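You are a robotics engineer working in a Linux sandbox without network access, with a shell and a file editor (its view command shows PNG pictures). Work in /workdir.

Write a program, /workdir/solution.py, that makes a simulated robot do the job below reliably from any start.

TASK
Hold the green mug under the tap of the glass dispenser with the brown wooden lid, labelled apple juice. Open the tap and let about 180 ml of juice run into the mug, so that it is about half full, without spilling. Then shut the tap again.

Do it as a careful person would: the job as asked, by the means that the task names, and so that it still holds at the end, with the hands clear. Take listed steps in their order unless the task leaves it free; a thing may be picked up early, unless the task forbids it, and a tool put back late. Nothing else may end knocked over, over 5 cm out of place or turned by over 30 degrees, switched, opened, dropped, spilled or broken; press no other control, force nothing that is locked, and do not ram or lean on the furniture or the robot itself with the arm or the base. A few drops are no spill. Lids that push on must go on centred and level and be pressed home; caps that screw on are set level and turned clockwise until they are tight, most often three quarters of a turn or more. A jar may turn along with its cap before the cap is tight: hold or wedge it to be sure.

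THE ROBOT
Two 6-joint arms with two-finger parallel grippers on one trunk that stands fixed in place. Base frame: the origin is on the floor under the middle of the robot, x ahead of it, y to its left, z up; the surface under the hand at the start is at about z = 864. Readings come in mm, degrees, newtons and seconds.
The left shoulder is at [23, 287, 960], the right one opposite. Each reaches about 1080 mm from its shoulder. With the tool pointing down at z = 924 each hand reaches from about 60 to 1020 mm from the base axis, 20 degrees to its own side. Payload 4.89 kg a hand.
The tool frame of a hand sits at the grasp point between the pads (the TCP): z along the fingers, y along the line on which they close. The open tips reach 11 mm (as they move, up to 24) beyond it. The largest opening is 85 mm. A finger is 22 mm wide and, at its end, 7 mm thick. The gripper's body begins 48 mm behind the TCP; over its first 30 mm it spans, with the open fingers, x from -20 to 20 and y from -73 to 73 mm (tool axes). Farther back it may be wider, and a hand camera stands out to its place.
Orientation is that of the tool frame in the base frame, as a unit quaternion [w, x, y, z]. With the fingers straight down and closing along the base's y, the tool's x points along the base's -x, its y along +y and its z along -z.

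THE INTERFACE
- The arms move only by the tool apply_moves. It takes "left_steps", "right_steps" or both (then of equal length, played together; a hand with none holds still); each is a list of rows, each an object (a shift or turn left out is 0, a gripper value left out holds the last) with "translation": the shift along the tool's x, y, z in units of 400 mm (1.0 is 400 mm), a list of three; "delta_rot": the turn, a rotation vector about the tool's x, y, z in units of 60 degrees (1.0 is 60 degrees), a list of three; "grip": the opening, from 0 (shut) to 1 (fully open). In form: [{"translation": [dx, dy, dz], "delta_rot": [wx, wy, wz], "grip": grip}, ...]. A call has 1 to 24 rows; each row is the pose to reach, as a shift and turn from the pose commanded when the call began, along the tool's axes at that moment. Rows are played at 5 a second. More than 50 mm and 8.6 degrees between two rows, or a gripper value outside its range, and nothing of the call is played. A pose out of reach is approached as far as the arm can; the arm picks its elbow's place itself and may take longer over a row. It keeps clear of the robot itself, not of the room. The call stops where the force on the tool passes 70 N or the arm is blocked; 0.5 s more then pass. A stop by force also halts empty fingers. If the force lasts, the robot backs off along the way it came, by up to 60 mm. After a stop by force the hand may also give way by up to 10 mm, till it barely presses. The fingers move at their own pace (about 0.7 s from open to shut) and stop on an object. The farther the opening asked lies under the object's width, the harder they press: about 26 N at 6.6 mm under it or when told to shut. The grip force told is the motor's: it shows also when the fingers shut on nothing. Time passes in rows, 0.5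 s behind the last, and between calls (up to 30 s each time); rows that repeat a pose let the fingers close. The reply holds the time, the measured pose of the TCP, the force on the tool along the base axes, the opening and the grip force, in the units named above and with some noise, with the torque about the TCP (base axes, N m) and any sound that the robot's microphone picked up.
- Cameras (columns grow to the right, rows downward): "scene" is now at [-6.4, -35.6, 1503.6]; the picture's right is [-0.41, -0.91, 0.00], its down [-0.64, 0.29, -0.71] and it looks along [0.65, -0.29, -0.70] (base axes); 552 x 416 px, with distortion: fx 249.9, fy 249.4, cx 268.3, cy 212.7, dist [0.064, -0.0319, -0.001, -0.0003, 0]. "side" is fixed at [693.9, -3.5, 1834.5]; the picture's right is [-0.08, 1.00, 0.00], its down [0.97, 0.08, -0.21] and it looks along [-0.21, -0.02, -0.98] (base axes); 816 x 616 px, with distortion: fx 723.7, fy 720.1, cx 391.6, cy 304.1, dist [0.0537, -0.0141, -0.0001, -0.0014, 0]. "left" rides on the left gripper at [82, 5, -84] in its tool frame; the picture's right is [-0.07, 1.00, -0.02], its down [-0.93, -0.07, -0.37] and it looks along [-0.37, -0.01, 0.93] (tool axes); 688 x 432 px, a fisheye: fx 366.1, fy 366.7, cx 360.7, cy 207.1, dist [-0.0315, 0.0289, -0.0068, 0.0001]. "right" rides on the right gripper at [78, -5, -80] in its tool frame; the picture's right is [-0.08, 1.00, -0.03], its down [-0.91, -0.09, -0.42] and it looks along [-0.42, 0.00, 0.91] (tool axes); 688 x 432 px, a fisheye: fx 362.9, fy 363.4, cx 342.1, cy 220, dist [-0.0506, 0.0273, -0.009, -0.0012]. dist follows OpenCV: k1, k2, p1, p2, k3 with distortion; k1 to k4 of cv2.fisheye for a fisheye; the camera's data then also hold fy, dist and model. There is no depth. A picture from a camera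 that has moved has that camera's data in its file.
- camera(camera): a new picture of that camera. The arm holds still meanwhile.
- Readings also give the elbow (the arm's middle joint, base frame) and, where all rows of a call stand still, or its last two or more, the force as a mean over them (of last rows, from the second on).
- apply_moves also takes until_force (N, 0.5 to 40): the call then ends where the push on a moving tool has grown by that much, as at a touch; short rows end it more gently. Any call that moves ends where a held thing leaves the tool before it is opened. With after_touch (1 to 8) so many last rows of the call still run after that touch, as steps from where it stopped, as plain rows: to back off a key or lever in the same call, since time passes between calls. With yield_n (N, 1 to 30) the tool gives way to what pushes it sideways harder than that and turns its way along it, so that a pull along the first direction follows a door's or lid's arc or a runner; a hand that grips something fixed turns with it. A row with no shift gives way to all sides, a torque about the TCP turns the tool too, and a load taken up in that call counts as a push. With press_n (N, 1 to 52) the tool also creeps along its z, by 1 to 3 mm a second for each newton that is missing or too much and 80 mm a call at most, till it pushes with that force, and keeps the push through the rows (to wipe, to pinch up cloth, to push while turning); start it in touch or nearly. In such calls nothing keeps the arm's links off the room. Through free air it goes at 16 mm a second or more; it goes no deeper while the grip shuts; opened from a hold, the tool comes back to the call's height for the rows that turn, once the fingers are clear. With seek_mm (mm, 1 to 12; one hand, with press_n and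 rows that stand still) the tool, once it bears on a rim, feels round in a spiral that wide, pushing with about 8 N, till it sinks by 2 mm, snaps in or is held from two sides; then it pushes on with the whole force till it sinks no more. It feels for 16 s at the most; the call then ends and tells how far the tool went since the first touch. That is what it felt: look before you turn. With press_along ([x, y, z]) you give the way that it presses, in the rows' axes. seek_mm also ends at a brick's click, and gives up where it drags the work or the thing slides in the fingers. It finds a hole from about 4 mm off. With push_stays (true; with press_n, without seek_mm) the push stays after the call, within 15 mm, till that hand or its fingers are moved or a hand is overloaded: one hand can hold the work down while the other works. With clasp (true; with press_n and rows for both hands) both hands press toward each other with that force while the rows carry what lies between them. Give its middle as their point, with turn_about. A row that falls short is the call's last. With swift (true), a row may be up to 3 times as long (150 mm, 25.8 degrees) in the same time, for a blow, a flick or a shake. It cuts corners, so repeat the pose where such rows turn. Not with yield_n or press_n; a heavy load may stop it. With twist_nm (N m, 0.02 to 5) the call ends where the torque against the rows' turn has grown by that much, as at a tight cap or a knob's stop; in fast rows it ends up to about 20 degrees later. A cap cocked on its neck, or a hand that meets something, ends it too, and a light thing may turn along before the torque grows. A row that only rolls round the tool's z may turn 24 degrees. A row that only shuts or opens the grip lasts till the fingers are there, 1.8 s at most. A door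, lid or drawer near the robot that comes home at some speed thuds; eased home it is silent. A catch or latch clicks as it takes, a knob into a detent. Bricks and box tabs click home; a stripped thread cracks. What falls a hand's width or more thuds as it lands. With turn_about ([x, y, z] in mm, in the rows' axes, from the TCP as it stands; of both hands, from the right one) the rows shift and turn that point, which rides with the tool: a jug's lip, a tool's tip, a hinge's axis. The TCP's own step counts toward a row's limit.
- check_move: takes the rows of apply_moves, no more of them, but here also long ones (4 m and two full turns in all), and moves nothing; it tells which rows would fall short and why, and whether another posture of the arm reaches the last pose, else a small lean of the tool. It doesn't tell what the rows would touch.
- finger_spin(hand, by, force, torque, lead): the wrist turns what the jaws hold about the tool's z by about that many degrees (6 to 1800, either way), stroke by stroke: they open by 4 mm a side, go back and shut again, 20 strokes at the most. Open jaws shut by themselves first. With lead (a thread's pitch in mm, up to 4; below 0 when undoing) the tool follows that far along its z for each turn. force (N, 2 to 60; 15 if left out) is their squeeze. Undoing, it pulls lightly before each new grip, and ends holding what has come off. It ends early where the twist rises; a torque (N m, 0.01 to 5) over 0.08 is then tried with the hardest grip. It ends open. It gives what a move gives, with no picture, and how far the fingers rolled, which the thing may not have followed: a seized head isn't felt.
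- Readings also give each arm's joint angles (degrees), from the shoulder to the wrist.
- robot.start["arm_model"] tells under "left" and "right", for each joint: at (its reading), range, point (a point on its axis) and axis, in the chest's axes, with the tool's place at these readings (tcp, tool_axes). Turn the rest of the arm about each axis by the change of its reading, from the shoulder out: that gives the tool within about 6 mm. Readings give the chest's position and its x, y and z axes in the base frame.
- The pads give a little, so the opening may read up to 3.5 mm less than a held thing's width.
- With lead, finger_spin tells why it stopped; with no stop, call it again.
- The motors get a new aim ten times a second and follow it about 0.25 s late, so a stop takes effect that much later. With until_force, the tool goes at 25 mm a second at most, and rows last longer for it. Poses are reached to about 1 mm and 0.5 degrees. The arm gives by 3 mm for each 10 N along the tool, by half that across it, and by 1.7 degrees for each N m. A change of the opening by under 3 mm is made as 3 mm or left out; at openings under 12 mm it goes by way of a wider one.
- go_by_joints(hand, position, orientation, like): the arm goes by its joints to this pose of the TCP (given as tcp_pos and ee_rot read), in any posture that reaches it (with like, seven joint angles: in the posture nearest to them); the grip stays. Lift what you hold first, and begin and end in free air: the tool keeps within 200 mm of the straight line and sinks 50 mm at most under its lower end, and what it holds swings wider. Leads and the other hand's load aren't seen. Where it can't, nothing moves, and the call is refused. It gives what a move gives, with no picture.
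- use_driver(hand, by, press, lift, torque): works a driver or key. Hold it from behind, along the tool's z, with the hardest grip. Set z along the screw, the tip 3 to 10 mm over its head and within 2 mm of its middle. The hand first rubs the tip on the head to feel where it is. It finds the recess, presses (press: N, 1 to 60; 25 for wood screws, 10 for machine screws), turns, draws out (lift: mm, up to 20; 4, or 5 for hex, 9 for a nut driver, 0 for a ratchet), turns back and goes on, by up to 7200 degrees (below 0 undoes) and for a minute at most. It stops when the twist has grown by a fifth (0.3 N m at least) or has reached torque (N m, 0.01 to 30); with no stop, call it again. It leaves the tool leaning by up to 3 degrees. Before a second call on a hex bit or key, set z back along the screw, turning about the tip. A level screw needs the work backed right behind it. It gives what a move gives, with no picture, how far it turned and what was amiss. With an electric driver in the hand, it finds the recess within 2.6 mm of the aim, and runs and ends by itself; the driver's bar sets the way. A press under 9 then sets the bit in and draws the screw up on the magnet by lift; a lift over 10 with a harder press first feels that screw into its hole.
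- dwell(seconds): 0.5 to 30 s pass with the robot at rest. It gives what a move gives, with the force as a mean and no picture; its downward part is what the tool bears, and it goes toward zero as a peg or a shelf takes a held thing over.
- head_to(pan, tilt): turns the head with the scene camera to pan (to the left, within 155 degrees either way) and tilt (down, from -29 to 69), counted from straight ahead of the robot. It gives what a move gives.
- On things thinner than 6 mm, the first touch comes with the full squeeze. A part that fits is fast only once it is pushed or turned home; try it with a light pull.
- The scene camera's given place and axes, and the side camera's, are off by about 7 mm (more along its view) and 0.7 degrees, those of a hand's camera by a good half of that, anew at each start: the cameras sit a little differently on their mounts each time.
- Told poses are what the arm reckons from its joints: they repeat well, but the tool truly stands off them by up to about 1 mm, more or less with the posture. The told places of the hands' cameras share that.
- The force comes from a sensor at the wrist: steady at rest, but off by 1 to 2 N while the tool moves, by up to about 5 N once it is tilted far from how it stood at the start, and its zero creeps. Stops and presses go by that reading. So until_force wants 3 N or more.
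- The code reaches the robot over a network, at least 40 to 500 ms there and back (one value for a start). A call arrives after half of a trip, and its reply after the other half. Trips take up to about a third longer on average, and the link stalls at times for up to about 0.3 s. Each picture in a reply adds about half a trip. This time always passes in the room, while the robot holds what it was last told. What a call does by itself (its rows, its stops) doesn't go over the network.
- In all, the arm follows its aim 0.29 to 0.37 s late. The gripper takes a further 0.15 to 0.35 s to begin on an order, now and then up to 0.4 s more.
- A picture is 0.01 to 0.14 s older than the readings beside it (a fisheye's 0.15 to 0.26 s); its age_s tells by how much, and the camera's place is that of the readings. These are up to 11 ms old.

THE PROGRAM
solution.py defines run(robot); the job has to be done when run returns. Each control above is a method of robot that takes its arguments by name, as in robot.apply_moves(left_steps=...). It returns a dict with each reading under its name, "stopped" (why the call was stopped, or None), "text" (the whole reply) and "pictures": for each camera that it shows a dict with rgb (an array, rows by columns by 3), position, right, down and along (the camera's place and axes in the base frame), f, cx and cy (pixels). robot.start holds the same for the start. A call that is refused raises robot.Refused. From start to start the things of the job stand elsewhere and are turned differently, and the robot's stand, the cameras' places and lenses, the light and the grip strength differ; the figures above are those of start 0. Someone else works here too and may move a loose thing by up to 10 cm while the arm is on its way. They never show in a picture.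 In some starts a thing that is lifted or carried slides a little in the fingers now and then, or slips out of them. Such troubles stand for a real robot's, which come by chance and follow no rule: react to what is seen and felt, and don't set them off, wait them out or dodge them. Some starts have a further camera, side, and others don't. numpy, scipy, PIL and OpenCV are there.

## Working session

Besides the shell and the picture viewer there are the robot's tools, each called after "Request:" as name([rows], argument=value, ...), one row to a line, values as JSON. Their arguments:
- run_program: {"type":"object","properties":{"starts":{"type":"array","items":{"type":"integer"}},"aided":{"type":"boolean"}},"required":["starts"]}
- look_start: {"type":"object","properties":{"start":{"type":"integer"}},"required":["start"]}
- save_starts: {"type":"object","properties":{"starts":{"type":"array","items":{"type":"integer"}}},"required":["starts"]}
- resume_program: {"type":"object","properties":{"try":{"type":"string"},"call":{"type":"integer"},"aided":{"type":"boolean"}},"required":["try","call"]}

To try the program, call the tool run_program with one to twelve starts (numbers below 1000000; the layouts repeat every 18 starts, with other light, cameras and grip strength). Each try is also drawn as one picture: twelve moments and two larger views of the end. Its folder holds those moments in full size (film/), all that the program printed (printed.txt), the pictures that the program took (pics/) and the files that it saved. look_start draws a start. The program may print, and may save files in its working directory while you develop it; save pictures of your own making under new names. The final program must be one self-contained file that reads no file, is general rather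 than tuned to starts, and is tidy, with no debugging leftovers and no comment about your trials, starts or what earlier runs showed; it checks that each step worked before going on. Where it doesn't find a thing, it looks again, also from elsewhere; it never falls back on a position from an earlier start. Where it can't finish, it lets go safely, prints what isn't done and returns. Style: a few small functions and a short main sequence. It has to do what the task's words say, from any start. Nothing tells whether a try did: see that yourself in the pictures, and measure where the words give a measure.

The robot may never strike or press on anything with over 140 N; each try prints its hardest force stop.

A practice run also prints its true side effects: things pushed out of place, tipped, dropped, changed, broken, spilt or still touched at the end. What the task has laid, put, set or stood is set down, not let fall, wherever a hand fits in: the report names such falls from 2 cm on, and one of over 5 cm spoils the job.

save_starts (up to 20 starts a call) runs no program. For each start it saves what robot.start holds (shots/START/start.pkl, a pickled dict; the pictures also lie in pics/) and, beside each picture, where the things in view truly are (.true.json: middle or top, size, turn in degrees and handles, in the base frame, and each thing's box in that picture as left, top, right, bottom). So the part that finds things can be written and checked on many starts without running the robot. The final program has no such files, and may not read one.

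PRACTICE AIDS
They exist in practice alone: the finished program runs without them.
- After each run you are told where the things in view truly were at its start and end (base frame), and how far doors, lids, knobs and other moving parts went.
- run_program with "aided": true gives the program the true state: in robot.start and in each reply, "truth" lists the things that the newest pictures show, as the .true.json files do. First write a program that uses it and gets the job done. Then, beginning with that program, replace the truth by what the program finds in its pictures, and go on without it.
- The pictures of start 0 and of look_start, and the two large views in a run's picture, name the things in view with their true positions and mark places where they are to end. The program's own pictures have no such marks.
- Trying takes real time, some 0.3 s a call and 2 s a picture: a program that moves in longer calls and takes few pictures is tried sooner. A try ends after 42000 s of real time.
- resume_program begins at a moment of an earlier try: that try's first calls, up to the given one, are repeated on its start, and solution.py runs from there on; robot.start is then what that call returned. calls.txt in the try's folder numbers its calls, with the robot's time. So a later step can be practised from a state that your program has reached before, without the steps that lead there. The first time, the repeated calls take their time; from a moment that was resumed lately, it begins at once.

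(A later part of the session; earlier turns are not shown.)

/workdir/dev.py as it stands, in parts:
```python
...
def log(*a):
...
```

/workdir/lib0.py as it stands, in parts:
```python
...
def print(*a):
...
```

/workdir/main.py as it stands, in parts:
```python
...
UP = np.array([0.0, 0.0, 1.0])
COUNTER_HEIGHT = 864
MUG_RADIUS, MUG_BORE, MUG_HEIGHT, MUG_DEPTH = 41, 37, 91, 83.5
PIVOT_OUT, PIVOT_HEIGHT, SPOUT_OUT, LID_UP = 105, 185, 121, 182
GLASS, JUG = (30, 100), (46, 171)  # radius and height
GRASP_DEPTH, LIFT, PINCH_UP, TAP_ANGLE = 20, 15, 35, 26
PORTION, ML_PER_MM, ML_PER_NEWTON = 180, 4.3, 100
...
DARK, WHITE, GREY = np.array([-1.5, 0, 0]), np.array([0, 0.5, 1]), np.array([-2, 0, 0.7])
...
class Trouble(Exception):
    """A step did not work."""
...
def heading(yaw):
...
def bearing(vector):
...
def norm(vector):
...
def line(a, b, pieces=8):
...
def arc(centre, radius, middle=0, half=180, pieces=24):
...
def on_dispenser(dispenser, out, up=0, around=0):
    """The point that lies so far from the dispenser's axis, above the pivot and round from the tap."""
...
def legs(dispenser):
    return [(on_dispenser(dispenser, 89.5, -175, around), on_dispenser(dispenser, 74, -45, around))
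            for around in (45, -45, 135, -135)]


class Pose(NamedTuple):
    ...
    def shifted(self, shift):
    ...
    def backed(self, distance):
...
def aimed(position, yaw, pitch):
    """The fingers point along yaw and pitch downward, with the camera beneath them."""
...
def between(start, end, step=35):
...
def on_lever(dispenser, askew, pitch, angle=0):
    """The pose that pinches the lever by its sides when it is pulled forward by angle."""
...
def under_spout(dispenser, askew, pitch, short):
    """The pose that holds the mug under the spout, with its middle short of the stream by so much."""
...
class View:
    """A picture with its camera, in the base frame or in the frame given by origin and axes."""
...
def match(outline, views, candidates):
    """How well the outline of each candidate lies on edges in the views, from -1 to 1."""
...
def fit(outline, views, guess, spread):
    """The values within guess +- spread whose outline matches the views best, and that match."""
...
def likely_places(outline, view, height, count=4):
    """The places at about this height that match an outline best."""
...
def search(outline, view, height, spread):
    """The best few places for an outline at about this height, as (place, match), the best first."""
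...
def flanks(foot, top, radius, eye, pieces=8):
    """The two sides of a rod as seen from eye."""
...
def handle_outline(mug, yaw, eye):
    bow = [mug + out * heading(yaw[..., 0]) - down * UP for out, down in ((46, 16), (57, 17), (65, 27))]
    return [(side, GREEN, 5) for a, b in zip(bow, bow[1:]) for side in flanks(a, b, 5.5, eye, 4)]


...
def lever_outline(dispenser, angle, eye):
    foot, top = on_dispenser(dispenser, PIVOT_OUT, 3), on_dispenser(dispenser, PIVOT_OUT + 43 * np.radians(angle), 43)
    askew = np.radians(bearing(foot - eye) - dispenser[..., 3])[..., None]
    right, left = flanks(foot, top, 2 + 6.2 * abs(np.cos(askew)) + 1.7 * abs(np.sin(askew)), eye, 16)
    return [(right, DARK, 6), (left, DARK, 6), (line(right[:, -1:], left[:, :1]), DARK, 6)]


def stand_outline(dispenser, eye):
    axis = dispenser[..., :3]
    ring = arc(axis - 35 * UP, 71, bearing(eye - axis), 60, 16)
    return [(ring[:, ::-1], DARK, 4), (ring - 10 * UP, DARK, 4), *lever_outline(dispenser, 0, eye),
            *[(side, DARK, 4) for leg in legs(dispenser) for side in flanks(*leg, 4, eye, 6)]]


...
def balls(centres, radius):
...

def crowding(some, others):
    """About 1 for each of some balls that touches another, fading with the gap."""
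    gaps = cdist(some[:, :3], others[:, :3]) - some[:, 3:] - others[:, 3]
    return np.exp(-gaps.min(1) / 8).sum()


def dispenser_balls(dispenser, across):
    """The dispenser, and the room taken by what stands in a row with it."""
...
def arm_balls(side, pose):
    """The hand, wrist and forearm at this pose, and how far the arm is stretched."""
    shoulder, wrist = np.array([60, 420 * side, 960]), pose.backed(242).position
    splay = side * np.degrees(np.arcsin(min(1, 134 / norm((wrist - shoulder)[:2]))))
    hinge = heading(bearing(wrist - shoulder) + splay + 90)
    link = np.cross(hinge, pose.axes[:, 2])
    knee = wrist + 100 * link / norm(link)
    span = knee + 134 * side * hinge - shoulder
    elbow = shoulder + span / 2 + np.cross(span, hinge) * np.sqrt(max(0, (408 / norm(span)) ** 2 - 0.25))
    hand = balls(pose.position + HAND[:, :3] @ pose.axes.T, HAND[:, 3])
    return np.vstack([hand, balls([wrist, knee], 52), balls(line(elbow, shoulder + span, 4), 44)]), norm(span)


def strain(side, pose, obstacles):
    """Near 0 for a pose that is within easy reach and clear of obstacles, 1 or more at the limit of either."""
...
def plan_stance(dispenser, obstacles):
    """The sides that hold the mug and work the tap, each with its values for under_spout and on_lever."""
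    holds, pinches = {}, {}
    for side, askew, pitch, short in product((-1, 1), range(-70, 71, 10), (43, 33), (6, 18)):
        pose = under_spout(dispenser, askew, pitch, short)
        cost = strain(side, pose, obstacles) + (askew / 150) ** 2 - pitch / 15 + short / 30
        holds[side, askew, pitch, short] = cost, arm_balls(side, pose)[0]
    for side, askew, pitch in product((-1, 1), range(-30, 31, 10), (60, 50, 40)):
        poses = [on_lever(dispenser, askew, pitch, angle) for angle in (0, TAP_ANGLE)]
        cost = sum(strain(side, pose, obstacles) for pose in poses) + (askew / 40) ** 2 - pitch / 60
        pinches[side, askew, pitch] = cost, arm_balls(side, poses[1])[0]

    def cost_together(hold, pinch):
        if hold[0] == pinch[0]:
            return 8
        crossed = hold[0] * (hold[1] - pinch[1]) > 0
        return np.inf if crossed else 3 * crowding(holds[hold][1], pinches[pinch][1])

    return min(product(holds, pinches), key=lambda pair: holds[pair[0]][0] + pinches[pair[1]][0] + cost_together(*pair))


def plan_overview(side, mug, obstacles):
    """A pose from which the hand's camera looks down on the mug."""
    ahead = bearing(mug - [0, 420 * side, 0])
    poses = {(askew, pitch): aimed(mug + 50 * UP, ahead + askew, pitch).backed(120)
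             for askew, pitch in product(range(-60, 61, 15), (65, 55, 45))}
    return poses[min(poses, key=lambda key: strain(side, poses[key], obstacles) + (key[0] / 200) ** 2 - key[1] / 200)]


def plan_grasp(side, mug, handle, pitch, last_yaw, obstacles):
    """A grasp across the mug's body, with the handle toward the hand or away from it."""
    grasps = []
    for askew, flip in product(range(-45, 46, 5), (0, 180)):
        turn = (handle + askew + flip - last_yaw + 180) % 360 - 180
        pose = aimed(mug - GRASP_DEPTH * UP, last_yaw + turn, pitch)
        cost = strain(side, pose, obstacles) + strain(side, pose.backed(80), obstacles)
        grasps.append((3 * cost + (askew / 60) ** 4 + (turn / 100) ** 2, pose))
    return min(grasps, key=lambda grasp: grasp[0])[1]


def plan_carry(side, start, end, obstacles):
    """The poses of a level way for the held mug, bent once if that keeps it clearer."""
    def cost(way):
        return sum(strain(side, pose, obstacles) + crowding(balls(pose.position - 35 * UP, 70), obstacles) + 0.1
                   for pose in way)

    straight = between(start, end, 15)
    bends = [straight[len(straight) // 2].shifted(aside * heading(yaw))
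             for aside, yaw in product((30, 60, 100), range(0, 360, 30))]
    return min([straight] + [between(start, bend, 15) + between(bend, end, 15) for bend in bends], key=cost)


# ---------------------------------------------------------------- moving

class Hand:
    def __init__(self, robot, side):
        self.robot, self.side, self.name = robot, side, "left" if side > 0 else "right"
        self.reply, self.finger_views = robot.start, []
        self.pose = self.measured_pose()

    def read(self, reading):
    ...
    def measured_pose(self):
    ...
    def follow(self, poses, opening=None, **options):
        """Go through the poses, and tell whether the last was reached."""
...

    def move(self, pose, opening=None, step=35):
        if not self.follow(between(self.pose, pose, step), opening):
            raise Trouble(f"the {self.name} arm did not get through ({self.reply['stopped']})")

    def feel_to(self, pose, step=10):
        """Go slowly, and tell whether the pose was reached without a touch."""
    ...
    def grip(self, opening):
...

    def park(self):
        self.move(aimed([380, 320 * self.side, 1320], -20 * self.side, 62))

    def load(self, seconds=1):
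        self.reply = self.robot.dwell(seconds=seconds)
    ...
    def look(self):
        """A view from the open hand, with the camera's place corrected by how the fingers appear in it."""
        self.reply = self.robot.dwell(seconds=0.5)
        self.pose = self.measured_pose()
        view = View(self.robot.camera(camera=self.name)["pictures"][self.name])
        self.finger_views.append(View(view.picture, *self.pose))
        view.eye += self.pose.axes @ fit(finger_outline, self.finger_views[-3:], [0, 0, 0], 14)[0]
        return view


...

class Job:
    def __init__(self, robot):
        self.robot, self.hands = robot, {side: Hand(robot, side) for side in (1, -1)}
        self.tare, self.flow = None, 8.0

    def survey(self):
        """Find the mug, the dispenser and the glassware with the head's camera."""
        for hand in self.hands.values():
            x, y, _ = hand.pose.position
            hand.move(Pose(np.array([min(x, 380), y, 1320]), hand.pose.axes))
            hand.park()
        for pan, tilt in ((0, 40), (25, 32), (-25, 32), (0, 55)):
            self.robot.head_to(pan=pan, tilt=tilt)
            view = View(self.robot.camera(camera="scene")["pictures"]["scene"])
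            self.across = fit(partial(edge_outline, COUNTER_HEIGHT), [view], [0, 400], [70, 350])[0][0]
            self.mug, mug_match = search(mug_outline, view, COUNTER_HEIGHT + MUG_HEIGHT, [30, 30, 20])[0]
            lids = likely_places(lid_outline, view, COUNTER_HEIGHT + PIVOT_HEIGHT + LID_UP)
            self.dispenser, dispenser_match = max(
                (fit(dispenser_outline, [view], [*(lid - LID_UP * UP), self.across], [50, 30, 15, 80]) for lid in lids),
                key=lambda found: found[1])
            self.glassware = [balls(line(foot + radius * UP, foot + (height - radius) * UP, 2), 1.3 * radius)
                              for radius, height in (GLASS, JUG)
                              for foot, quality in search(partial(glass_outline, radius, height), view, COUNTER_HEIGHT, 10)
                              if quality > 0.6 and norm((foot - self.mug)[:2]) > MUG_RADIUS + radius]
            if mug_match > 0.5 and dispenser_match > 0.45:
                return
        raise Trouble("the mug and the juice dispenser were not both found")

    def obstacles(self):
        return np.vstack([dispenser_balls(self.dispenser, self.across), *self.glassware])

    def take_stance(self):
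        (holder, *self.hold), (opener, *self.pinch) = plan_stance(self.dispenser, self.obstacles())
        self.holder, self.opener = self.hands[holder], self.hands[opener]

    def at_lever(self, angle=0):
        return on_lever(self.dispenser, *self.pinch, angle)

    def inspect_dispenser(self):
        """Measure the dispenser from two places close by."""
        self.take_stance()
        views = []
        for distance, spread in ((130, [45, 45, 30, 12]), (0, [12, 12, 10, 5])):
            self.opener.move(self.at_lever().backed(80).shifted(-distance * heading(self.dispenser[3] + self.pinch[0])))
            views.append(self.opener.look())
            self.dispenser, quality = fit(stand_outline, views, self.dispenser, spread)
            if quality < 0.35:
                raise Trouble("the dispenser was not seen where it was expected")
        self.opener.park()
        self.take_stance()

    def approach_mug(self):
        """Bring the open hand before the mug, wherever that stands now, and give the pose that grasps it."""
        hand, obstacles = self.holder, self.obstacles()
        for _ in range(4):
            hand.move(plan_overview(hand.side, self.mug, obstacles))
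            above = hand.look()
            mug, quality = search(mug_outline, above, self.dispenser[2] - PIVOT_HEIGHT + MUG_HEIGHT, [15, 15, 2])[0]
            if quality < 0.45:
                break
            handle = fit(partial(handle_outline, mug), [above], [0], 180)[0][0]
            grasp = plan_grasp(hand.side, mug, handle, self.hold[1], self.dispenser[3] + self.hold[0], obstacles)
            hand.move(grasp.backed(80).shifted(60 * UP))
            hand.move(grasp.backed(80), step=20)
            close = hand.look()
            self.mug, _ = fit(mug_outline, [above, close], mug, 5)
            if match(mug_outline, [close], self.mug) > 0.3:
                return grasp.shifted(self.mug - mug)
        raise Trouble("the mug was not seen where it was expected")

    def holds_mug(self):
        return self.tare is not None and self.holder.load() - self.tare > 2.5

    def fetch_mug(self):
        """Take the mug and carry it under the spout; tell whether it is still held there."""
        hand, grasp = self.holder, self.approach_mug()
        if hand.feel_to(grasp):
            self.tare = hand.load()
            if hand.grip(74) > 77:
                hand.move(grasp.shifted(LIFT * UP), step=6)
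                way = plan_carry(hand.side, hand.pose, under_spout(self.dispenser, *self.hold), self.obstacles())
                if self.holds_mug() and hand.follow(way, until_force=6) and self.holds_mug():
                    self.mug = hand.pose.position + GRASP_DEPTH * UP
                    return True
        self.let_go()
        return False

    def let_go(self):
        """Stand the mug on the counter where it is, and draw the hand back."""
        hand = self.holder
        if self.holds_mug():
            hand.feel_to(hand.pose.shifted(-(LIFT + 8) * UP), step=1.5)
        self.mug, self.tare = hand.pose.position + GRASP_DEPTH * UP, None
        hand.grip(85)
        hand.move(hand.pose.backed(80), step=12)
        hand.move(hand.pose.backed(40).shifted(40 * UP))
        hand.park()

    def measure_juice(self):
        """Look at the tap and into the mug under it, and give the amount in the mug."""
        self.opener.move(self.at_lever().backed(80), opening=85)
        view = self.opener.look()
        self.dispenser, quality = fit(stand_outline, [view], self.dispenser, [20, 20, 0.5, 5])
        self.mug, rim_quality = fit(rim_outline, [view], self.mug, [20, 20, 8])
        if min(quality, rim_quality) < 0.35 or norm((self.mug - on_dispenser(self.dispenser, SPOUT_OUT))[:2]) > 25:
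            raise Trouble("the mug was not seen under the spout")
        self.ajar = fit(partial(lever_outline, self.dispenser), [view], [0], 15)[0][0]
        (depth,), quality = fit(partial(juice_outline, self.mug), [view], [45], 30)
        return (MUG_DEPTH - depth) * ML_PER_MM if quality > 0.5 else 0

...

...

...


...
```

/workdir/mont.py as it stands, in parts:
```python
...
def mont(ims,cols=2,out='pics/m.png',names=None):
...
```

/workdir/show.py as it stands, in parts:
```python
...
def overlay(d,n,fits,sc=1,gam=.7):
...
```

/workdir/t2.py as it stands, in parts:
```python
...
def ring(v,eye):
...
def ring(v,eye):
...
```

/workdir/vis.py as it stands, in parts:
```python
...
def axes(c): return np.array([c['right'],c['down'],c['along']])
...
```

```bash
cd /workdir && python3 - <<'EOF'
s=open('main.py').read()
def rep(a,b):
    global s
    assert a in s,a
    s=s.replace(a,b)
rep("(on_dispenser(dispenser, 89.5, -175, around), on_dispenser(dispenser, 74, -45, around))","(on_dispenser(dispenser, 88, -175, around), on_dispenser(dispenser, 72, -45, around))")
rep("(45, -45, 135, -135)","(45, -45, 120, -120)")
rep("((46, 16), (57, 17), (65, 27))]","HANDLE]")
rep("flanks(a, b, 5.5, eye, 4)","flanks(a, b, 5, eye, 4)")
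rep("PIVOT_OUT, PIVOT_HEIGHT, SPOUT_OUT,","HANDLE = [(46, 17), (59, 18), (71, 29), (70, 62), (60, 72)]  # out from the mug's axis and down from its rim\nPIVOT_OUT, PIVOT_HEIGHT, SPOUT_OUT,")
rep("PIVOT_OUT + 43 * np.radians(angle), 43)","PIVOT_OUT + 44 * np.radians(angle), 46)")
rep('''    ring = arc(axis - 35 * UP, 71, bearing(eye - axis), 60, 16)
    return [(ring[:, ::-1], DARK, 4), (ring - 10 * UP, DARK, 4), *lever_outline(dispenser, 0, eye),
            *[(side, DARK, 4) for leg in legs(dispenser) for side in flanks(*leg, 4, eye, 6)]]
''','''    ring = [arc(axis - 34 * UP, 70, bearing(eye - axis), -60, 16), arc(axis - 42 * UP, 74, bearing(eye - axis), 60, 16)]
    rods = [side for leg in legs(dispenser) for side in flanks(*leg, 4, eye, 6)]
    return [(curve, DARK, 4) for curve in ring + rods] + lever_outline(dispenser, 0, eye)
''')
s=s[:s.index('def plan_overview')]+'''def plan_overview(side, mug, obstacles):
    """A pose from which the hand's camera looks down on the mug."""
    plans = []
    for askew, pitch in product(range(-60, 61, 15), (85, 70, 55, 45)):
        pose = aimed(mug, bearing(mug - SHOULDERS[side]) + askew, pitch).backed(170)
        pose = pose.shifted(-50 * pose.axes[:, 0])
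        plans.append((10 * strain(side, pose, obstacles) + (askew / 150) ** 2 - pitch / 200, pose))
    return cheapest(plans)


def plan_grasp(side, mug, handle, pitch, last_yaw, obstacles):
    """A grasp across the mug's body, with the handle toward the hand or away from it."""
    plans = []
    for askew, flip in product(range(-45, 46, 5), (0, 180)):
        turn = (handle + askew + flip - last_yaw + 180) % 360 - 180
        pose = aimed(mug - GRASP_DEPTH * UP, last_yaw + turn, pitch)
        cost = sum(strain(side, pose.backed(distance), obstacles) for distance in (0, 40, 80))
        plans.append((2 * cost + (askew / 55) ** 4 + (turn / 100) ** 2, pose))
    return cheapest(plans)


def plan_way(side, start, end, obstacles, with_mug=False):
    """The poses of a way that is bent once if that keeps it clearer; the mug is carried at one height."""
    step = 15 if with_mug else 30
    straight = between(start, end, step)
    detours = [distance * heading(yaw) + rise * UP
               for distance, yaw, rise in product((40, 90), range(0, 360, 45), [0] if with_mug else [0, 60])]
    bends = [straight[len(straight) // 2].shifted(detour) for detour in detours]
    ways = [straight] + [between(start, bend, step) + between(bend, end, step) for bend in bends]

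    def cost(pose):
        return 0.1 + strain(side, pose, obstacles) + with_mug * crowding(balls(pose.position - 35 * UP, 74), obstacles)

    return cheapest((sum(map(cost, way)), way) for way in ways)


'''+s[s.index('# ---------------------------------------------------------------- moving'):]
rep('''def crowding(''','''def cheapest(plans):
    return min(plans, key=lambda plan: plan[0])[1]


def crowding(''')
rep("shoulder, wrist = np.array([60, 420 * side, 960]),","shoulder, wrist = SHOULDERS[side],")
rep("COUNTER_HEIGHT = 864\n","LEFT, RIGHT = 1, -1\nSHOULDERS = {LEFT: np.array([60, 420, 960]), RIGHT: np.array([60, -420, 960])}\nCOUNTER_HEIGHT = 864\n")
s=s.replace("product((-1, 1),","product((RIGHT, LEFT),")
rep("    return min(product(holds, pinches), key=lambda pair: holds[pair[0]][0] + pinches[pair[1]][0] + cost_together(*pair))",
"""    return cheapest((holds[hold][0] + pinches[pinch][0] + cost_together(hold, pinch), (hold, pinch))
                    for hold, pinch in product(holds, pinches))""")
rep('''        self.reply, self.finger_views = robot.start, []
        self.pose = self.measured_pose()
''','''        self.reply = robot.start
        self.pose, self.parking = self.measured_pose(), aimed([380, 320 * side, 1320], -20 * side, 62)
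        self.finger_views = [View(robot.start["pictures"][self.name], *self.pose)]
''')
rep('''    def move(self, pose, opening=None, step=35):
        if not self.follow(between(self.pose, pose, step), opening):
            raise Trouble(f"the {self.name} arm did not get through ({self.reply['stopped']})")
''','''    def go(self, poses, opening=None):
        if not self.follow(poses, opening):
            raise Trouble(f"the {self.name} arm did not get through ({self.reply['stopped']})")

    def move(self, pose, opening=None, step=30):
        self.go(between(self.pose, pose, step), opening)
''')
rep('''    def park(self):
        self.move(aimed([380, 320 * self.side, 1320], -20 * self.side, 62))

''','')
rep("self.finger_views[-3:]","self.finger_views[-4:]")
s=s[:s.index('class Job')]+'''class Job:
    def __init__(self, robot):
        self.robot, self.hands = robot, {side: Hand(robot, side) for side in (LEFT, RIGHT)}
        self.holding = self.placed = False
        self.amount, self.flow, self.open_time = 0, 8.0, 0

    def survey(self):
        """Find the mug, the dispenser and the glassware with the head's camera."""
        for hand in self.hands.values():
            x, y, _ = hand.pose.position
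            hand.move(Pose(np.array([min(x, 380), y, 1320]), hand.pose.axes))
            hand.move(hand.parking, opening=85)
            hand.look()
        for pan, tilt in ((0, 40), (25, 32), (-25, 32), (0, 55)):
            self.robot.head_to(pan=pan, tilt=tilt)
            view = View(self.robot.camera(camera="scene")["pictures"]["scene"])
            self.across = fit(partial(edge_outline, COUNTER_HEIGHT), [view], [0, 400], [70, 350])[0][0]
            self.mug, mug_match = search(mug_outline, view, COUNTER_HEIGHT + MUG_HEIGHT, [30, 30, 20])[0]
            lids = likely_places(lid_outline, view, COUNTER_HEIGHT + PIVOT_HEIGHT + LID_UP)
            self.dispenser, dispenser_match = max(
                (fit(dispenser_outline, [view], [*(lid - LID_UP * UP), self.across], [50, 30, 15, 80]) for lid in lids),
                key=lambda found: found[1])
            self.glassware = [balls(line(foot + radius * UP, foot + (height - radius) * UP, 2), 1.3 * radius)
                              for radius, height in (GLASS, JUG)
                              for foot, quality in search(partial(glass_outline, radius, height), view, COUNTER_HEIGHT, 10)
                              if quality > 0.6 and norm((foot - self.mug)[:2]) > MUG_RADIUS + radius]
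            if mug_match > 0.5 and dispenser_match > 0.45:
                return
        raise Trouble("the mug and the juice dispenser were not both found")

    def obstacles(self):
        return np.vstack([dispenser_balls(self.dispenser, self.across), *self.glassware])

    def travel(self, hand, pose):
        if norm(pose.position - hand.pose.position) > 5:
            other_arm, _ = arm_balls(-hand.side, self.hands[-hand.side].pose)
            obstacles = np.vstack([self.obstacles(), other_arm, balls(self.mug - 40 * UP, 55)])
            hand.go(plan_way(hand.side, hand.pose, pose, obstacles))

    def take_stance(self):
        (holder, *self.hold), (opener, *self.pinch) = plan_stance(self.dispenser, self.obstacles())
        self.holder, self.opener = self.hands[holder], self.hands[opener]

    def at_lever(self, angle=0):
        return on_lever(self.dispenser, *self.pinch, angle)

    def inspect_dispenser(self):
        """Measure the dispenser from two places close by."""
        self.take_stance()
        views = []
        for distance, spread in ((130, [45, 45, 30, 12]), (0, [12, 12, 10, 5])):
            back = -distance * heading(self.dispenser[3] + self.pinch[0])
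            self.travel(self.opener, self.at_lever().backed(80).shifted(back))
            views.append(self.opener.look())
            self.dispenser, quality = fit(stand_outline, views, self.dispenser, spread)
            if quality < 0.35:
                raise Trouble("the dispenser was not seen where it was expected")
        self.travel(self.opener, self.opener.parking)
        self.take_stance()

    def approach_mug(self):
        """Bring the open hand before the mug, wherever that stands now, and give the pose that grasps it."""
        hand, obstacles, views = self.holder, self.obstacles(), []
        for _ in range(4):
            self.travel(hand, plan_overview(hand.side, self.mug, obstacles))
            views = [*views[-1:], hand.look()]
            self.mug, quality = search(mug_outline, views[-1], self.dispenser[2] - PIVOT_HEIGHT + MUG_HEIGHT, [12, 12, 3])[0]
            if quality < 0.45:
                break
            (handle,), _ = fit(partial(handle_outline, self.mug), views, [0], 180)
            grasp = plan_grasp(hand.side, self.mug, handle, self.hold[1], self.dispenser[3] + self.hold[0], obstacles)
            self.travel(hand, grasp.backed(80))
            views = [views[-1], hand.look()]
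            self.mug, _ = fit(mug_outline, views, self.mug, 5)
            (handle,), _ = fit(partial(handle_outline, self.mug), views, [0], 180)
            if match(mug_outline, views[1:], self.mug) > 0.3 and abs(heading(handle) @ grasp.axes[:, 1]) < 0.8:
                return Pose(self.mug - GRASP_DEPTH * UP, grasp.axes)
        raise Trouble("the mug was not seen where it was expected")

    def fetch_mug(self):
        """Take the mug and carry it under the spout; tell whether it is still held there."""
        hand, grasp = self.holder, self.approach_mug()
        if not hand.feel_to(grasp):
            return False
        tare = hand.load()
        self.holding = hand.grip(72) > 77
        if not self.holding:
            return False
        hand.move(grasp.shifted(LIFT * UP), step=6)
        way = plan_way(hand.side, hand.pose, under_spout(self.dispenser, *self.hold), self.obstacles(), with_mug=True)
        return hand.load() > tare + 1 and hand.follow(way, until_force=6) and hand.load() > tare + 1

    def place_mug(self):
        """Have the mug under the spout: held, or standing there if only one arm reaches the dispenser."""
        self.let_go()
        self.placed = self.fetch_mug()
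        self.mug = self.holder.pose.position + GRASP_DEPTH * UP
        if not self.placed or self.holder is self.opener:
            self.release_mug()

    def release_mug(self):
        """Stand the mug on the counter where it is, and draw the hand back."""
        hand = self.holder
        if self.holding:
            hand.feel_to(hand.pose.shifted(-(LIFT + 8) * UP), step=1.5)
            self.mug, self.holding = hand.pose.position + GRASP_DEPTH * UP, False
        hand.grip(85)
        hand.move(hand.pose.backed(80), step=12)

    def let_go(self):
        if self.holder is not self.opener:
            self.travel(self.opener, self.opener.parking)
        if self.holding:
            self.release_mug()
        self.travel(self.holder, self.holder.parking)

    def look_at_tap(self):
        """See where the mug is and how much it holds; tell whether the lever stands upright."""
        self.travel(self.opener, self.at_lever().backed(80))
        view = self.opener.look()
        self.dispenser, quality = fit(stand_outline, [view], self.dispenser, [20, 20, 0.5, 6])
        if quality < 0.35:
            raise Trouble("the dispenser was not seen where it was expected")
        mug, quality = fit(rim_outline, [view], self.mug, 20)
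        aside = norm((mug - on_dispenser(self.dispenser, SPOUT_OUT))[:2])
        self.placed = quality > 0.35 and aside < 26 and mug[2] > self.mug[2] - 10
        (depth,), quality = fit(partial(juice_outline, mug), [view], [45], 30)
        seen = (MUG_DEPTH - depth) * ML_PER_MM
        if quality > 0.5 and self.amount / 2 < seen < self.amount * 2:
            self.amount, self.flow = seen, seen / self.open_time
        return fit(partial(lever_outline, self.dispenser), [view], [0], 15)[0][0] < 3

    def swing_lever(self, start, end, step=7, **options):
        angles = np.linspace(start, end, int(abs(end - start) / step) + 2)[1:]
        return self.opener.follow([self.at_lever(angle) for angle in angles], **options)

    def let_run(self, amount):
        """Wait with the tap open for the amount to run; a held mug's growing weight tells the flow."""
        opened, times, weighed = self.opener.reply["clock"] - 1.3, [], []
        while True:
            weighed.append(self.holder.load(0.5) * ML_PER_NEWTON)
            times.append(self.holder.reply["clock"] - opened)
            if self.holding and len(times) > 3:
                self.flow = max(np.polyfit(times, weighed, 1)[0], 0.1)
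            amiss = self.holding and (np.ptp(weighed[-2:]) > 60 or len(times) > 3 and self.flow < 2)
            rest = 0 if amiss else max(0, amount / self.flow - times[-1])
            if rest < 2:
                time.sleep(rest)
                self.open_time += times[-1] + rest
                self.amount += self.flow * (times[-1] + rest)
                return

    def pour(self, amount):
        """Pinch the lever, let the amount run, and press the lever home."""
        hand = self.opener
        hand.move(self.at_lever().backed(40), opening=42, step=12)
        try:
            if hand.feel_to(self.at_lever()) and 13 < hand.grip(10) < 23:
                try:
                    self.swing_lever(0, TAP_ANGLE)
                    self.let_run(amount)
                finally:
                    self.swing_lever(TAP_ANGLE, 0)
                    self.swing_lever(0, -10, step=1.2, until_force=5)
        finally:
            hand.grip(42)
            hand.move(self.at_lever().backed(80), step=20)
            hand.grip(85)

    def fill_mug(self):
        for _ in range(12):
            if not self.placed:
                self.place_mug()
                continue
            shut = self.look_at_tap()
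            missing = PORTION - self.amount
            if missing < 15:
                print(round(self.amount), shut)
                return
            if self.placed:
                self.pour(missing if self.holding else min(missing, 100))
        raise Trouble("the mug did not get its portion")


def run(robot):
    job = Job(robot)
    try:
        job.survey()
        job.inspect_dispenser()
        job.fill_mug()
        job.let_go()
    except (Trouble, robot.Refused) as trouble:
        print(f"Not done: {trouble}")
'''
open('main.py','w').write(s)
EOF
cat >> dev.py <<'EOF'
def _wrap(name):
    f = getattr(Job, name)
    def g(self, *a, **k):
        r = f(self, *a, **k); log('== ' + name, r if not isinstance(r, Pose) else '', f'amount {self.amount:.0f} flow {self.flow:.1f} placed {self.placed}'); return r
    setattr(Job, name, g)
for _n in ('fetch_mug', 'look_at_tap', 'let_run'): _wrap(_n)
EOF
cat main.py dev.py > solution.py; python3 -c "import solution"
```

```text
(no output)
```

Request:
run_program(starts=[0], aided=true)

```text
start 0: the program ran to its end; ended at 262 s after 131 calls; force stops 0; side effects: none; picture: runs/011_start0/film.png
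truly, at the start (base frame, mm): mug middle [612.0, -56.0, 910.0], turned -85.0 degrees; water filter tap middle [706.0, 268.0, 1072.0], turned to 0.0 degrees (shut 0.0, open 60.0); juice glass middle [544.0, 180.0, 914.0], turned -150.0 degrees; juice glass middle [545.0, 73.0, 914.0], turned -129.0 degrees; filter upper tank middle [799.0, 209.0, 1195.0], turned -123.0 degrees; water jug middle [566.0, 357.0, 950.0], turned -138.0 degrees; mini cherry jam middle [622.0, -346.0, 889.0], turned -68.0 degrees; mini apricot jam middle [628.0, -418.0, 889.0], turned -85.0 degrees; juice dispenser tap middle [756.0, -58.0, 1072.0], turned to 0.0 degrees (shut 0.0, open 60.0); mini cherry jam middle [673.0, -342.0, 889.0], turned -68.0 degrees; juice dispenser lid middle [842.0, -118.0, 1236.0], turned -125.0 degrees; water filter middle [775.0, 224.0, 1004.0], turned -123.0 degrees; mini apricot jam middle [678.0, -414.0, 889.0], turned -102.0 degrees; mini honey middle [632.0, -486.0, 889.0], turned -60.0 degrees; granola dispenser crank middle [843.0, -450.0, 1058.0], turned to 0.0 degrees (shut 0.0, open 360.0); juice dispenser middle [820.0, -103.0, 1044.0], turned -125.0 degrees
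truly, at the end (base frame, mm): mug middle [722.0, -69.0, 910.0], turned -82.0 degrees; water filter tap middle [706.0, 268.0, 1072.0], turned to 0.0 degrees (shut 0.0, open 60.0); water jug middle [566.0, 357.0, 950.0], turned -138.0 degrees
truly, parts that move: water filter tap turns from 0 (shut) to 60 (open) degrees: 0 at the start, 0 to 0 on the way, 0 at the end; juice dispenser tap turns from 0 (shut) to 60 (open) degrees: 0 at the start, 0 to 24.1 on the way, 0.7 at the end; granola dispenser crank turns from 0 (shut) to 360 (open) degrees: 0 at the start, 0 to 0 on the way, 0 at the end; maple syrup pump slides from 0 (shut) to 13 (open) mm: -0 at the start, -0 to -0 on the way, -0 at the end; buffet top drawer slides from 0 (shut) to 380 (open) mm: 0 at the start, 0 to 0 on the way, 0 at the end
178 True
```

```bash
cd /workdir && grep -v -e camera runs/011*/log.txt | uniq | tail -n +8 | cut -c1-110
```

```text
6 8.5 R 5  [380.7, -319.7, 1320.3] F [1.0, -0.2, -0.8] w 85.2 0.1  
7 9.7 dwell [-1.12, -0.85, -1.68] [0.63, -0.43, -0.44]
   TRUE mug [614.9 -42.7 955. ] -120.0 0
  fit1 finger [ 4.9 -1.6  2.9] 0.77 [0.77, 0.77]
   TRUE mug [614.9 -42.7 955. ] -120.0 0
  fit2 mug [613.4 -51.2 960.3] 0.72 
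  fit3 mug [1109.9  508.6  937.5] 0.46 
  fit4 dispenser [ 838.1 -129.9 1052.7  -36.6] 0.66 
  stance ((-1, 60, 43, 18), (1, 10, 60))
11 18.5 L 14  [601.0, 8.9, 1157.4] F [-1.4, 0.3, -1.7] w 85.2 0.0  
12 19.7 dwell [-1.69, -0.09, -2.1] [0.79, 0.52, -0.32]
   TRUE mug [614.9 -42.7 955. ] -120.0 0
   TRUE tap [ 841.7 -118.6 1049.   -35.3] 0.0
  fit5 finger [-2.8 -2.5  4.7] 0.74 [0.77, 0.76, 0.68]
  fit6 stand [ 844.6 -122.4 1047.   -36.1] 0.63 
14 22.5 L 5  [724.1, -43.0, 1151.0] F [-1.4, -0.7, -1.5] w 85.2 0.1  
15 23.7 dwell [-1.43, -0.47, -1.16] [1.12, 0.49, -1.07]
   TRUE mug [614.9 -42.7 955. ] -120.0 0
   TRUE tap [ 841.7 -118.6 1049.   -35.3] 0.0
  fit7 finger [-2.8 -2.4  4.7] 0.75 [0.77, 0.76, 0.67, 0.77]
  fit8 stand [ 840.7 -120.  1048.6  -36. ] 0.62 [0.62, 0.63]
17 29.2 L 18  [380.5, 319.4, 1322.6] F [-1.2, -0.2, -1.2] w 85.2 0.0  
  stance ((-1, 60, 43, 18), (1, 10, 60))
18 33.1 R 15  [639.8, -30.0, 1134.2] F [0.3, -0.5, 0.3] w 85.2 0.0  
19 34.3 dwell [-1.32, -0.55, -1.49] [0.45, -0.29, 0.39]
   TRUE mug [614.9 -42.7 955. ] -120.0 0
   TRUE tap [ 841.7 -118.6 1049.   -35.3] 0.0
  fit9 finger [ 5.2 -1.5  2.7] 0.74 [0.77, 0.76, 0.69]
  fit10 mug [615.6 -42.3 953.6] 0.64 
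  fit11 handle [-119.7] 0.70 
  grasp yaw 50
21 37.4 R 6  [577.7, -87.3, 988.3] F [1.4, 0.7, 0.1] w 85.2 0.0  
22 38.6 dwell [-0.86, -0.99, -1.71] [1.26, 1.04, -0.25]
   TRUE mug [614.9 -42.7 955. ] -120.0 0
   TRUE tap [ 841.7 -118.6 1049.   -35.3] 0.0
  fit12 finger [ 5.2 -1.4  2.9] 0.74 [0.76, 0.77, 0.69, 0.76]
  fit13 mug [614.7 -43.2 957.3] 0.54 [0.63, 0.44]
  fit14 handle [-118.7] 0.41 [0.71, 0.11]
24 43.1 R 8 5 [614.2, -43.0, 937.2] F [0.6, 0.5, 0.3] w 85.2 0.1  
25 44.7 dwell [-0.9, -0.96, -1.74] [0.75, 0.62, 0.09]
26 46.3 R 2  [614.4, -42.9, 936.3] F [0.2, 0.7, 0.8] w 81.2 21.7  
27 47.7 R 3  [614.4, -42.7, 951.7] F [1.2, 0.1, -1.9] w 81.2 21.4  
28 49.4 dwell [-0.91, -1.01, -1.77] [1.13, 0.37, -2.02]
29 54.7 R 8 6 [726.4, -56.5, 949.1] F [0.9, 0.4, -2.4] w 81.2 21.7  
30 56.3 dwell [-1.43, -0.68, -1.61] [0.76, 0.4, -2.68]
== fetch_mug True amount 0 flow 8.0 placed False
31 60.8 L 18  [719.5, -41.2, 1153.0] F [-1.0, -1.1, -1.1] w 85.2 0.1  
32 62.0 dwell [-1.3, -0.49, -1.36] [0.78, 0.36, -2.61]
   TRUE mug [726.4 -56.3 968. ] -146.0 0
   TRUE tap [ 841.7 -118.6 1049.   -35.3] 0.0
  fit15 finger [-2.7 -2.4  4.6] 0.74 [0.76, 0.67, 0.77, 0.76]
  fit16 stand [ 841.  -117.4 1049.1  -34.7] 0.59 
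  fit17 rim [741.5 -60.7 949.6] 0.61 
  fit18 juice [69.9] 0.67 
  fit19 lever [-0.3] 0.97 
== look_at_tap True amount 0 flow 8.0 placed False
34 67.3 L 18  [382.3, 322.2, 1319.4] F [-1.1, -0.9, -1.1] w 85.2 0.0  
35 70.5 R 16 5 [726.1, -56.3, 936.5] F [-0.5, -0.2, -1.1] w 81.2 21.0 stopped in row 13 (right hand): the forc
36 71.9 R 2  [726.1, -56.3, 936.5] F [0.3, -0.2, -0.9] w 85.2 0.0  
37 74.0 R 7  [673.1, -79.7, 990.4] F [1.5, -0.1, -1.2] w 85.2 0.1  
38 78.3 R 17  [379.6, -319.0, 1320.2] F [0.8, -0.1, 0.1] w 85.2 0.1  
39 82.2 R 15  [671.1, -69.2, 1124.1] F [0.5, 0.0, -0.7] w 85.2 0.1  
40 83.4 dwell [-0.75, -0.66, -1.91] [0.65, 0.1, 0.1]
   TRUE mug [726.4 -56.3 955. ] -146.0 0
   TRUE tap [ 841.7 -118.6 1049.   -35.3] 0.0
  fit20 finger [ 5.2 -1.4  3. ] 0.76 [0.77, 0.69, 0.76, 0.82]
  fit21 mug [729.  -55.7 954.8] 0.71 
  fit22 handle [-145.] 0.24 
  grasp yaw 5
42 86.5 R 5  [670.5, -60.8, 989.5] F [1.2, 0.1, -0.2] w 85.2 0.1  
43 87.6 dwell [-1.01, -0.41, -1.23] [1.36, 0.18, -0.53]
   TRUE mug [726.4 -56.3 955. ] -146.0 0
   TRUE tap [ 841.7 -118.6 1049.   -35.3] 0.0
  fit23 finger [ 5.  -1.4  2.9] 0.75 [0.68, 0.76, 0.82, 0.73]
  fit24 mug [727.  -56.4 957.3] 0.56 [0.7, 0.43]
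  fit25 handle [-144.9] 0.31 [0.24, 0.38]
45 92.2 R 8 5 [727.0, -56.1, 937.2] F [0.7, -0.2, -1.0] w 85.2 0.1  
46 93.8 dwell [-0.94, -0.37, -1.28] [0.64, -0.14, -0.92]
47 96.0 R 2  [726.8, -56.1, 937.3] F [0.7, -0.3, -0.8] w 80.0 24.9  
48 97.4 R 3  [726.9, -56.0, 952.5] F [0.9, 0.1, -2.9] w 80.0 25.7  
49 99.1 dwell [-0.97, -0.4, -1.26] [0.81, -0.27, -2.85]
50 103.2 R 6 6 [725.4, -56.4, 950.0] F [0.5, 0.4, -2.7] w 80.0 25.3  
51 104.8 dwell [-0.95, -0.43, -1.31] [0.72, 0.5, -2.44]
== fetch_mug True amount 0 flow 8.0 placed False
52 109.3 L 18  [719.0, -41.2, 1154.0] F [-1.7, 0.0, -1.2] w 85.2 0.1  
53 110.5 dwell [-1.06, -0.44, -1.98] [0.54, 0.01, -2.05]
   TRUE mug [725.2 -56.1 968. ] -126.0 0
   TRUE tap [ 841.7 -118.6 1049.   -35.3] 0.0
  fit26 finger [-2.7 -2.4  4.6] 0.74 [0.67, 0.77, 0.76, 0.77]
  fit27 stand [ 841.4 -116.7 1049.4  -34.1] 0.58 
  fit28 rim [739.1 -60.6 950.3] 0.62 
  fit29 juice [66.7] 0.61 
  fit30 lever [-0.1] 0.96 
== look_at_tap True amount 0 flow 8.0 placed False
55 115.8 L 18  [380.5, 319.8, 1319.7] F [-1.1, -1.1, -1.9] w 85.2 0.0  
56 118.9 R 16 5 [725.6, -56.0, 937.4] F [0.4, 0.5, -0.8] w 80.0 25.9 stopped in row 12 (right hand): the force
57 120.9 R 2  [725.6, -56.0, 937.4] F [0.8, 0.3, -0.8] w 85.2 0.0  
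58 123.1 R 7  [672.2, -81.1, 991.7] F [1.4, 0.0, -1.0] w 85.2 0.0  
59 128.3 R 17  [381.2, -322.2, 1319.9] F [1.0, 0.5, -0.4] w 85.2 0.1  
60 132.2 R 15  [670.9, -70.0, 1125.3] F [0.0, -0.5, -1.2] w 85.2 0.1  
61 133.4 dwell [-0.97, -0.93, -1.38] [0.04, -0.38, -1.07]
   TRUE mug [725.2 -56.1 955. ] -126.0 0
   TRUE tap [ 841.7 -118.6 1049.   -35.3] 0.0
  fit31 finger [ 4.9 -1.5  2.9] 0.78 [0.76, 0.82, 0.73, 0.81]
  fit32 mug [728.1 -55.4 954.8] 0.73 
  fit33 handle [-124.9] 0.68 
  grasp yaw 20
63 137.2 R 5  [672.9, -75.2, 989.9] F [1.4, 0.2, -0.5] w 85.2 0.1  
64 138.4 dwell [-0.84, -0.74, -1.3] [1.1, 0.4, -0.28]
   TRUE mug [725.2 -56.1 955. ] -126.0 0
   TRUE tap [ 841.7 -118.6 1049.   -35.3] 0.0
  fit34 finger [ 5.  -1.5  2.9] 0.73 [0.82, 0.72, 0.81, 0.56]
  fit35 mug [726.3 -56.  957.3] 0.55 [0.71, 0.4]
  fit36 handle [-124.8] 0.63 [0.67, 0.59]
66 143.0 R 8 5 [725.7, -55.3, 936.6] F [1.6, 0.0, -0.9] w 85.2 0.1  
67 144.6 dwell [-0.91, -0.74, -1.24] [1.54, 0.09, -0.96]
68 146.2 R 2  [725.7, -55.4, 936.6] F [1.1, -0.1, -0.7] w 80.9 21.0  
69 147.6 R 3  [726.2, -55.6, 951.7] F [1.6, -0.2, -3.1] w 80.9 21.1  
70 149.3 dwell [-0.88, -0.75, -1.26] [1.42, -0.3, -2.86]
71 150.3 R 1 6 [724.6, -56.4, 949.0] F [1.2, -0.1, -3.4] w 80.9 20.8  
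72 151.9 dwell [-0.96, -1.01, -1.04] [1.2, -0.08, -2.84]
== fetch_mug True amount 0 flow 8.0 placed False
73 156.4 L 18  [717.9, -43.3, 1154.2] F [-1.2, -1.5, -1.8] w 85.2 0.0  
74 157.6 dwell [-1.3, -1.42, -2.49] [0.71, -0.11, -2.72]
   TRUE mug [723.9 -55.7 968. ] -120.0 0
   TRUE tap [ 841.7 -118.6 1049.   -35.3] 0.0
  fit37 finger [-2.8 -2.3  4.5] 0.77 [0.77, 0.76, 0.77, 0.77]
  fit38 stand [ 838.6 -119.  1049.7  -36.1] 0.56 
  fit39 rim [735.5 -59.5 953.8] 0.60 
  fit40 juice [64.3] 0.62 
  fit41 lever [-0.2] 0.95 
== look_at_tap True amount 0 flow 8.0 placed False
76 162.9 L 18  [381.4, 320.0, 1322.5] F [-1.4, -0.8, -1.5] w 85.2 0.1  
77 166.0 R 16 5 [724.6, -56.2, 936.8] F [0.7, 0.1, 0.1] w 80.9 21.2 stopped in row 12 (right hand): the force 
78 167.6 R 2  [724.6, -56.3, 936.8] F [0.9, 0.3, -0.1] w 85.2 0.2  
79 169.8 R 7  [672.2, -81.9, 991.9] F [1.2, 0.5, -1.6] w 85.2 0.1  
80 174.1 R 17  [380.4, -318.3, 1320.7] F [0.3, 0.8, -0.3] w 85.2 0.0  
81 177.9 R 15  [669.9, -68.9, 1124.9] F [0.4, 0.1, 0.0] w 85.2 0.1  
82 179.1 dwell [-0.65, -0.35, -1.05] [0.44, 0.25, -0.2]
   TRUE mug [723.9 -56.7 955. ] -120.0 0
   TRUE tap [ 841.7 -118.6 1049.   -35.3] 0.0
  fit42 finger [ 5.  -1.5  2.9] 0.73 [0.72, 0.81, 0.56, 0.82]
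  fit43 mug [726.1 -56.2 955.5] 0.72 
  fit44 handle [-118.7] 0.79 
  grasp yaw 21
84 182.2 R 5  [671.8, -77.4, 990.1] F [0.9, 0.3, -1.1] w 85.2 0.0  
85 183.4 dwell [-0.77, -0.62, -0.99] [0.8, 0.65, -0.99]
   TRUE mug [723.9 -56.7 955. ] -120.0 0
   TRUE tap [ 841.7 -118.6 1049.   -35.3] 0.0
  fit45 finger [ 5.2 -1.7  2.8] 0.69 [0.81, 0.57, 0.81, 0.57]
  fit46 mug [725.  -56.6 957.1] 0.56 [0.71, 0.41]
  fit47 handle [-118.6] 0.73 [0.78, 0.69]
87 188.0 R 8 5 [725.3, -56.6, 937.0] F [0.8, -0.7, 0.2] w 85.2 0.1  
88 189.7 dwell [-0.86, -0.62, -0.99] [0.63, -0.64, 0.14]
89 191.2 R 2  [725.3, -56.6, 937.1] F [1.1, -0.9, 1.8] w 81.2 21.7  
90 192.6 R 3  [725.5, -56.4, 952.4] F [1.0, 0.3, -3.1] w 81.2 21.9  
91 194.3 dwell [-0.87, -0.64, -0.98] [0.99, 0.21, -3.24]
92 195.3 R 1 6 [724.3, -54.8, 950.6] F [0.8, 0.1, -2.4] w 81.2 21.7  
93 197.0 dwell [-0.83, -0.68, -0.95] [0.85, 0.19, -2.31]
== fetch_mug True amount 0 flow 8.0 placed False
94 201.5 L 18  [717.1, -41.5, 1155.9] F [-1.7, -1.1, -2.5] w 85.2 0.1  
95 202.6 dwell [-1.83, -1.15, -2.29] [0.75, -0.26, -2.14]
   TRUE mug [724.2 -55.6 969. ] -117.0 0
   TRUE tap [ 841.7 -118.6 1049.   -35.3] 0.0
  fit48 finger [-2.7 -2.4  4.4] 0.75 [0.77, 0.77, 0.77, 0.7]
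  fit49 stand [ 840.1 -116.8 1050.1  -34.6] 0.58 
  fit50 rim [728.3 -56.7 965. ] 0.60 
  fit51 juice [64.5] 0.58 
  fit52 lever [0.] 0.96 
== look_at_tap True amount 0 flow 8.0 placed True
97 205.0 L 4  [735.9, -48.9, 1120.3] F [-1.7, -1.0, -0.9] w 42.5 0.2  
98 207.4 L 4 5 [753.6, -57.5, 1084.8] F [-1.5, -1.2, -1.3] w 42.5 0.0  
99 209.2 L 2  [753.6, -57.4, 1084.9] F [-0.8, -0.5, -1.2] w 19.2 20.7  
100 210.8 L 4  [741.7, -49.0, 1080.5] F [-2.2, -3.7, -2.1] w 19.2 21.1  
   TRUE tap [ 842.2 -117.9 1049.   -34.8] 24.1
101 211.9 dwell [-2.41, -3.31, -2.16] [0.75, -0.25, -2.25]
   TRUE tap [ 841.7 -118.6 1049.   -35.3] 24.0
102 213.1 dwell [-2.5, -3.26, -2.16] [0.75, -0.26, -2.32]
103 214.2 dwell [-2.45, -3.08, -2.09] [0.76, -0.23, -2.43]
   TRUE tap [ 841.7 -118.6 1049.   -35.3] 23.9
104 215.4 dwell [-2.42, -3.03, -2.14] [0.75, -0.3, -2.52]
105 216.6 dwell [-2.37, -3.01, -2.17] [0.73, -0.25, -2.6]
106 217.8 dwell [-2.38, -2.97, -2.14] [0.76, -0.26, -2.71]
   TRUE tap [ 841.7 -118.6 1049.   -35.3] 23.8
107 218.9 dwell [-2.37, -2.96, -2.15] [0.75, -0.27, -2.8]
108 220.1 dwell [-2.36, -2.95, -2.16] [0.79, -0.23, -2.87]
109 221.2 dwell [-2.4, -2.95, -2.21] [0.76, -0.26, -2.95]
110 222.4 dwell [-2.34, -2.94, -2.22] [0.76, -0.28, -3.01]
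111 223.6 dwell [-2.35, -2.95, -2.18] [0.78, -0.29, -3.12]
112 224.8 dwell [-2.37, -2.95, -2.19] [0.78, -0.31, -3.22]
   TRUE tap [ 841.7 -118.6 1049.   -35.3] 23.7
113 225.9 dwell [-2.33, -2.93, -2.18] [0.74, -0.28, -3.27]
114 227.1 dwell [-2.32, -2.9, -2.2] [0.74, -0.28, -3.35]
115 228.2 dwell [-2.33, -2.89, -2.23] [0.75, -0.27, -3.44]
116 229.4 dwell [-2.32, -2.91, -2.21] [0.73, -0.32, -3.56]
117 230.6 dwell [-2.34, -2.88, -2.2] [0.73, -0.31, -3.6]
118 231.8 dwell [-2.36, -2.89, -2.23] [0.71, -0.3, -3.68]
119 232.9 dwell [-2.36, -2.9, -2.19] [0.71, -0.3, -3.76]
   TRUE tap [ 841.7 -118.6 1049.   -35.3] 23.6
== let_run None amount 180 flow 7.2 placed True
120 236.1 L 4  [753.8, -57.1, 1085.4] F [-2.8, 0.9, -1.0] w 19.2 20.6  
   TRUE tap [ 842.2 -117.9 1049.   -34.8] 0.0
121 238.6 L 9 5 [757.3, -59.6, 1085.4] F [0.7, -1.2, -1.0] w 19.2 21.3 stopped in row 9 (left hand): the force
   TRUE tap [ 844.2 -119.9 1049.   -34.8] 0.7
122 240.2 L 2  [757.4, -59.6, 1085.3] F [-0.9, -0.4, -1.1] w 41.5 0.1  
123 242.0 L 5  [717.8, -40.5, 1154.5] F [-1.3, -0.8, -2.4] w 41.5 0.1  
124 244.4 L 2  [717.0, -40.8, 1154.5] F [-1.6, -1.7, -0.9] w 84.9 0.1  
125 245.5 dwell [-1.7, -1.39, -0.96] [0.76, -0.56, -3.96]
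   TRUE mug [724.2 -54.6 969. ] -117.0 0
   TRUE tap [ 844.2 -119.9 1049.   -34.8] 0.7
  fit53 finger [-2.6 -2.4  4.2] 0.75 [0.76, 0.76, 0.7, 0.76]
  fit54 stand [ 843.5 -118.2 1049.6  -34.1] 0.57 
  fit55 rim [729.7 -56.6 962.8] 0.59 
  fit56 juice [42.1] 0.73 
  fit57 lever [0.7] 0.96 
== look_at_tap True amount 178 flow 7.1 placed True
127 250.8 L 18  [379.7, 319.0, 1320.2] F [-1.7, -0.5, -1.6] w 84.9 0.0  
128 254.1 R 16 5 [725.1, -54.5, 937.3] F [0.9, 0.3, -3.0] w 81.2 21.8 stopped in row 13 (right hand): the forc
129 255.5 R 2  [725.2, -54.5, 937.4] F [1.2, -0.2, -0.2] w 85.2 0.1  
130 257.8 R 7  [671.3, -78.8, 990.8] F [1.0, 0.4, -1.0] w 85.2 0.1  
131 262.1 R 17  [380.4, -318.7, 1320.1] F [0.5, 0.0, -0.9] w 85.2 0.1  
```

```bash
cd /workdir && python3 - <<'EOF'
from show import *
d='runs/011_start0';F=pickle.load(open(d+'/fits.pkl','rb'))
ims=[overlay(d,n,F,2)[:560,380:1080] for n in (33,126)]
fs=sorted(glob.glob(d+'/film/*')); print(fs)
ims+=[cv2.resize(cv2.imread(f),(700,525)) for f in fs[9:11]]
mont(ims,2)
EOF
```

```text
['runs/011_start0/film/00_0s.png', 'runs/011_start0/film/01_19s.png', 'runs/011_start0/film/02_34s.png', 'runs/011_start0/film/03_55s.png', 'runs/011_start0/film/04_74s.png', 'runs/011_start0/film/05_94s.png', 'runs/011_start0/film/06_105s.png', 'runs/011_start0/film/07_128s.png', 'runs/011_start0/film/08_156s.png', 'runs/011_start0/film/09_188s.png', 'runs/011_start0/film/10_225s.png', 'runs/011_start0/film/11_262s.png']
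```

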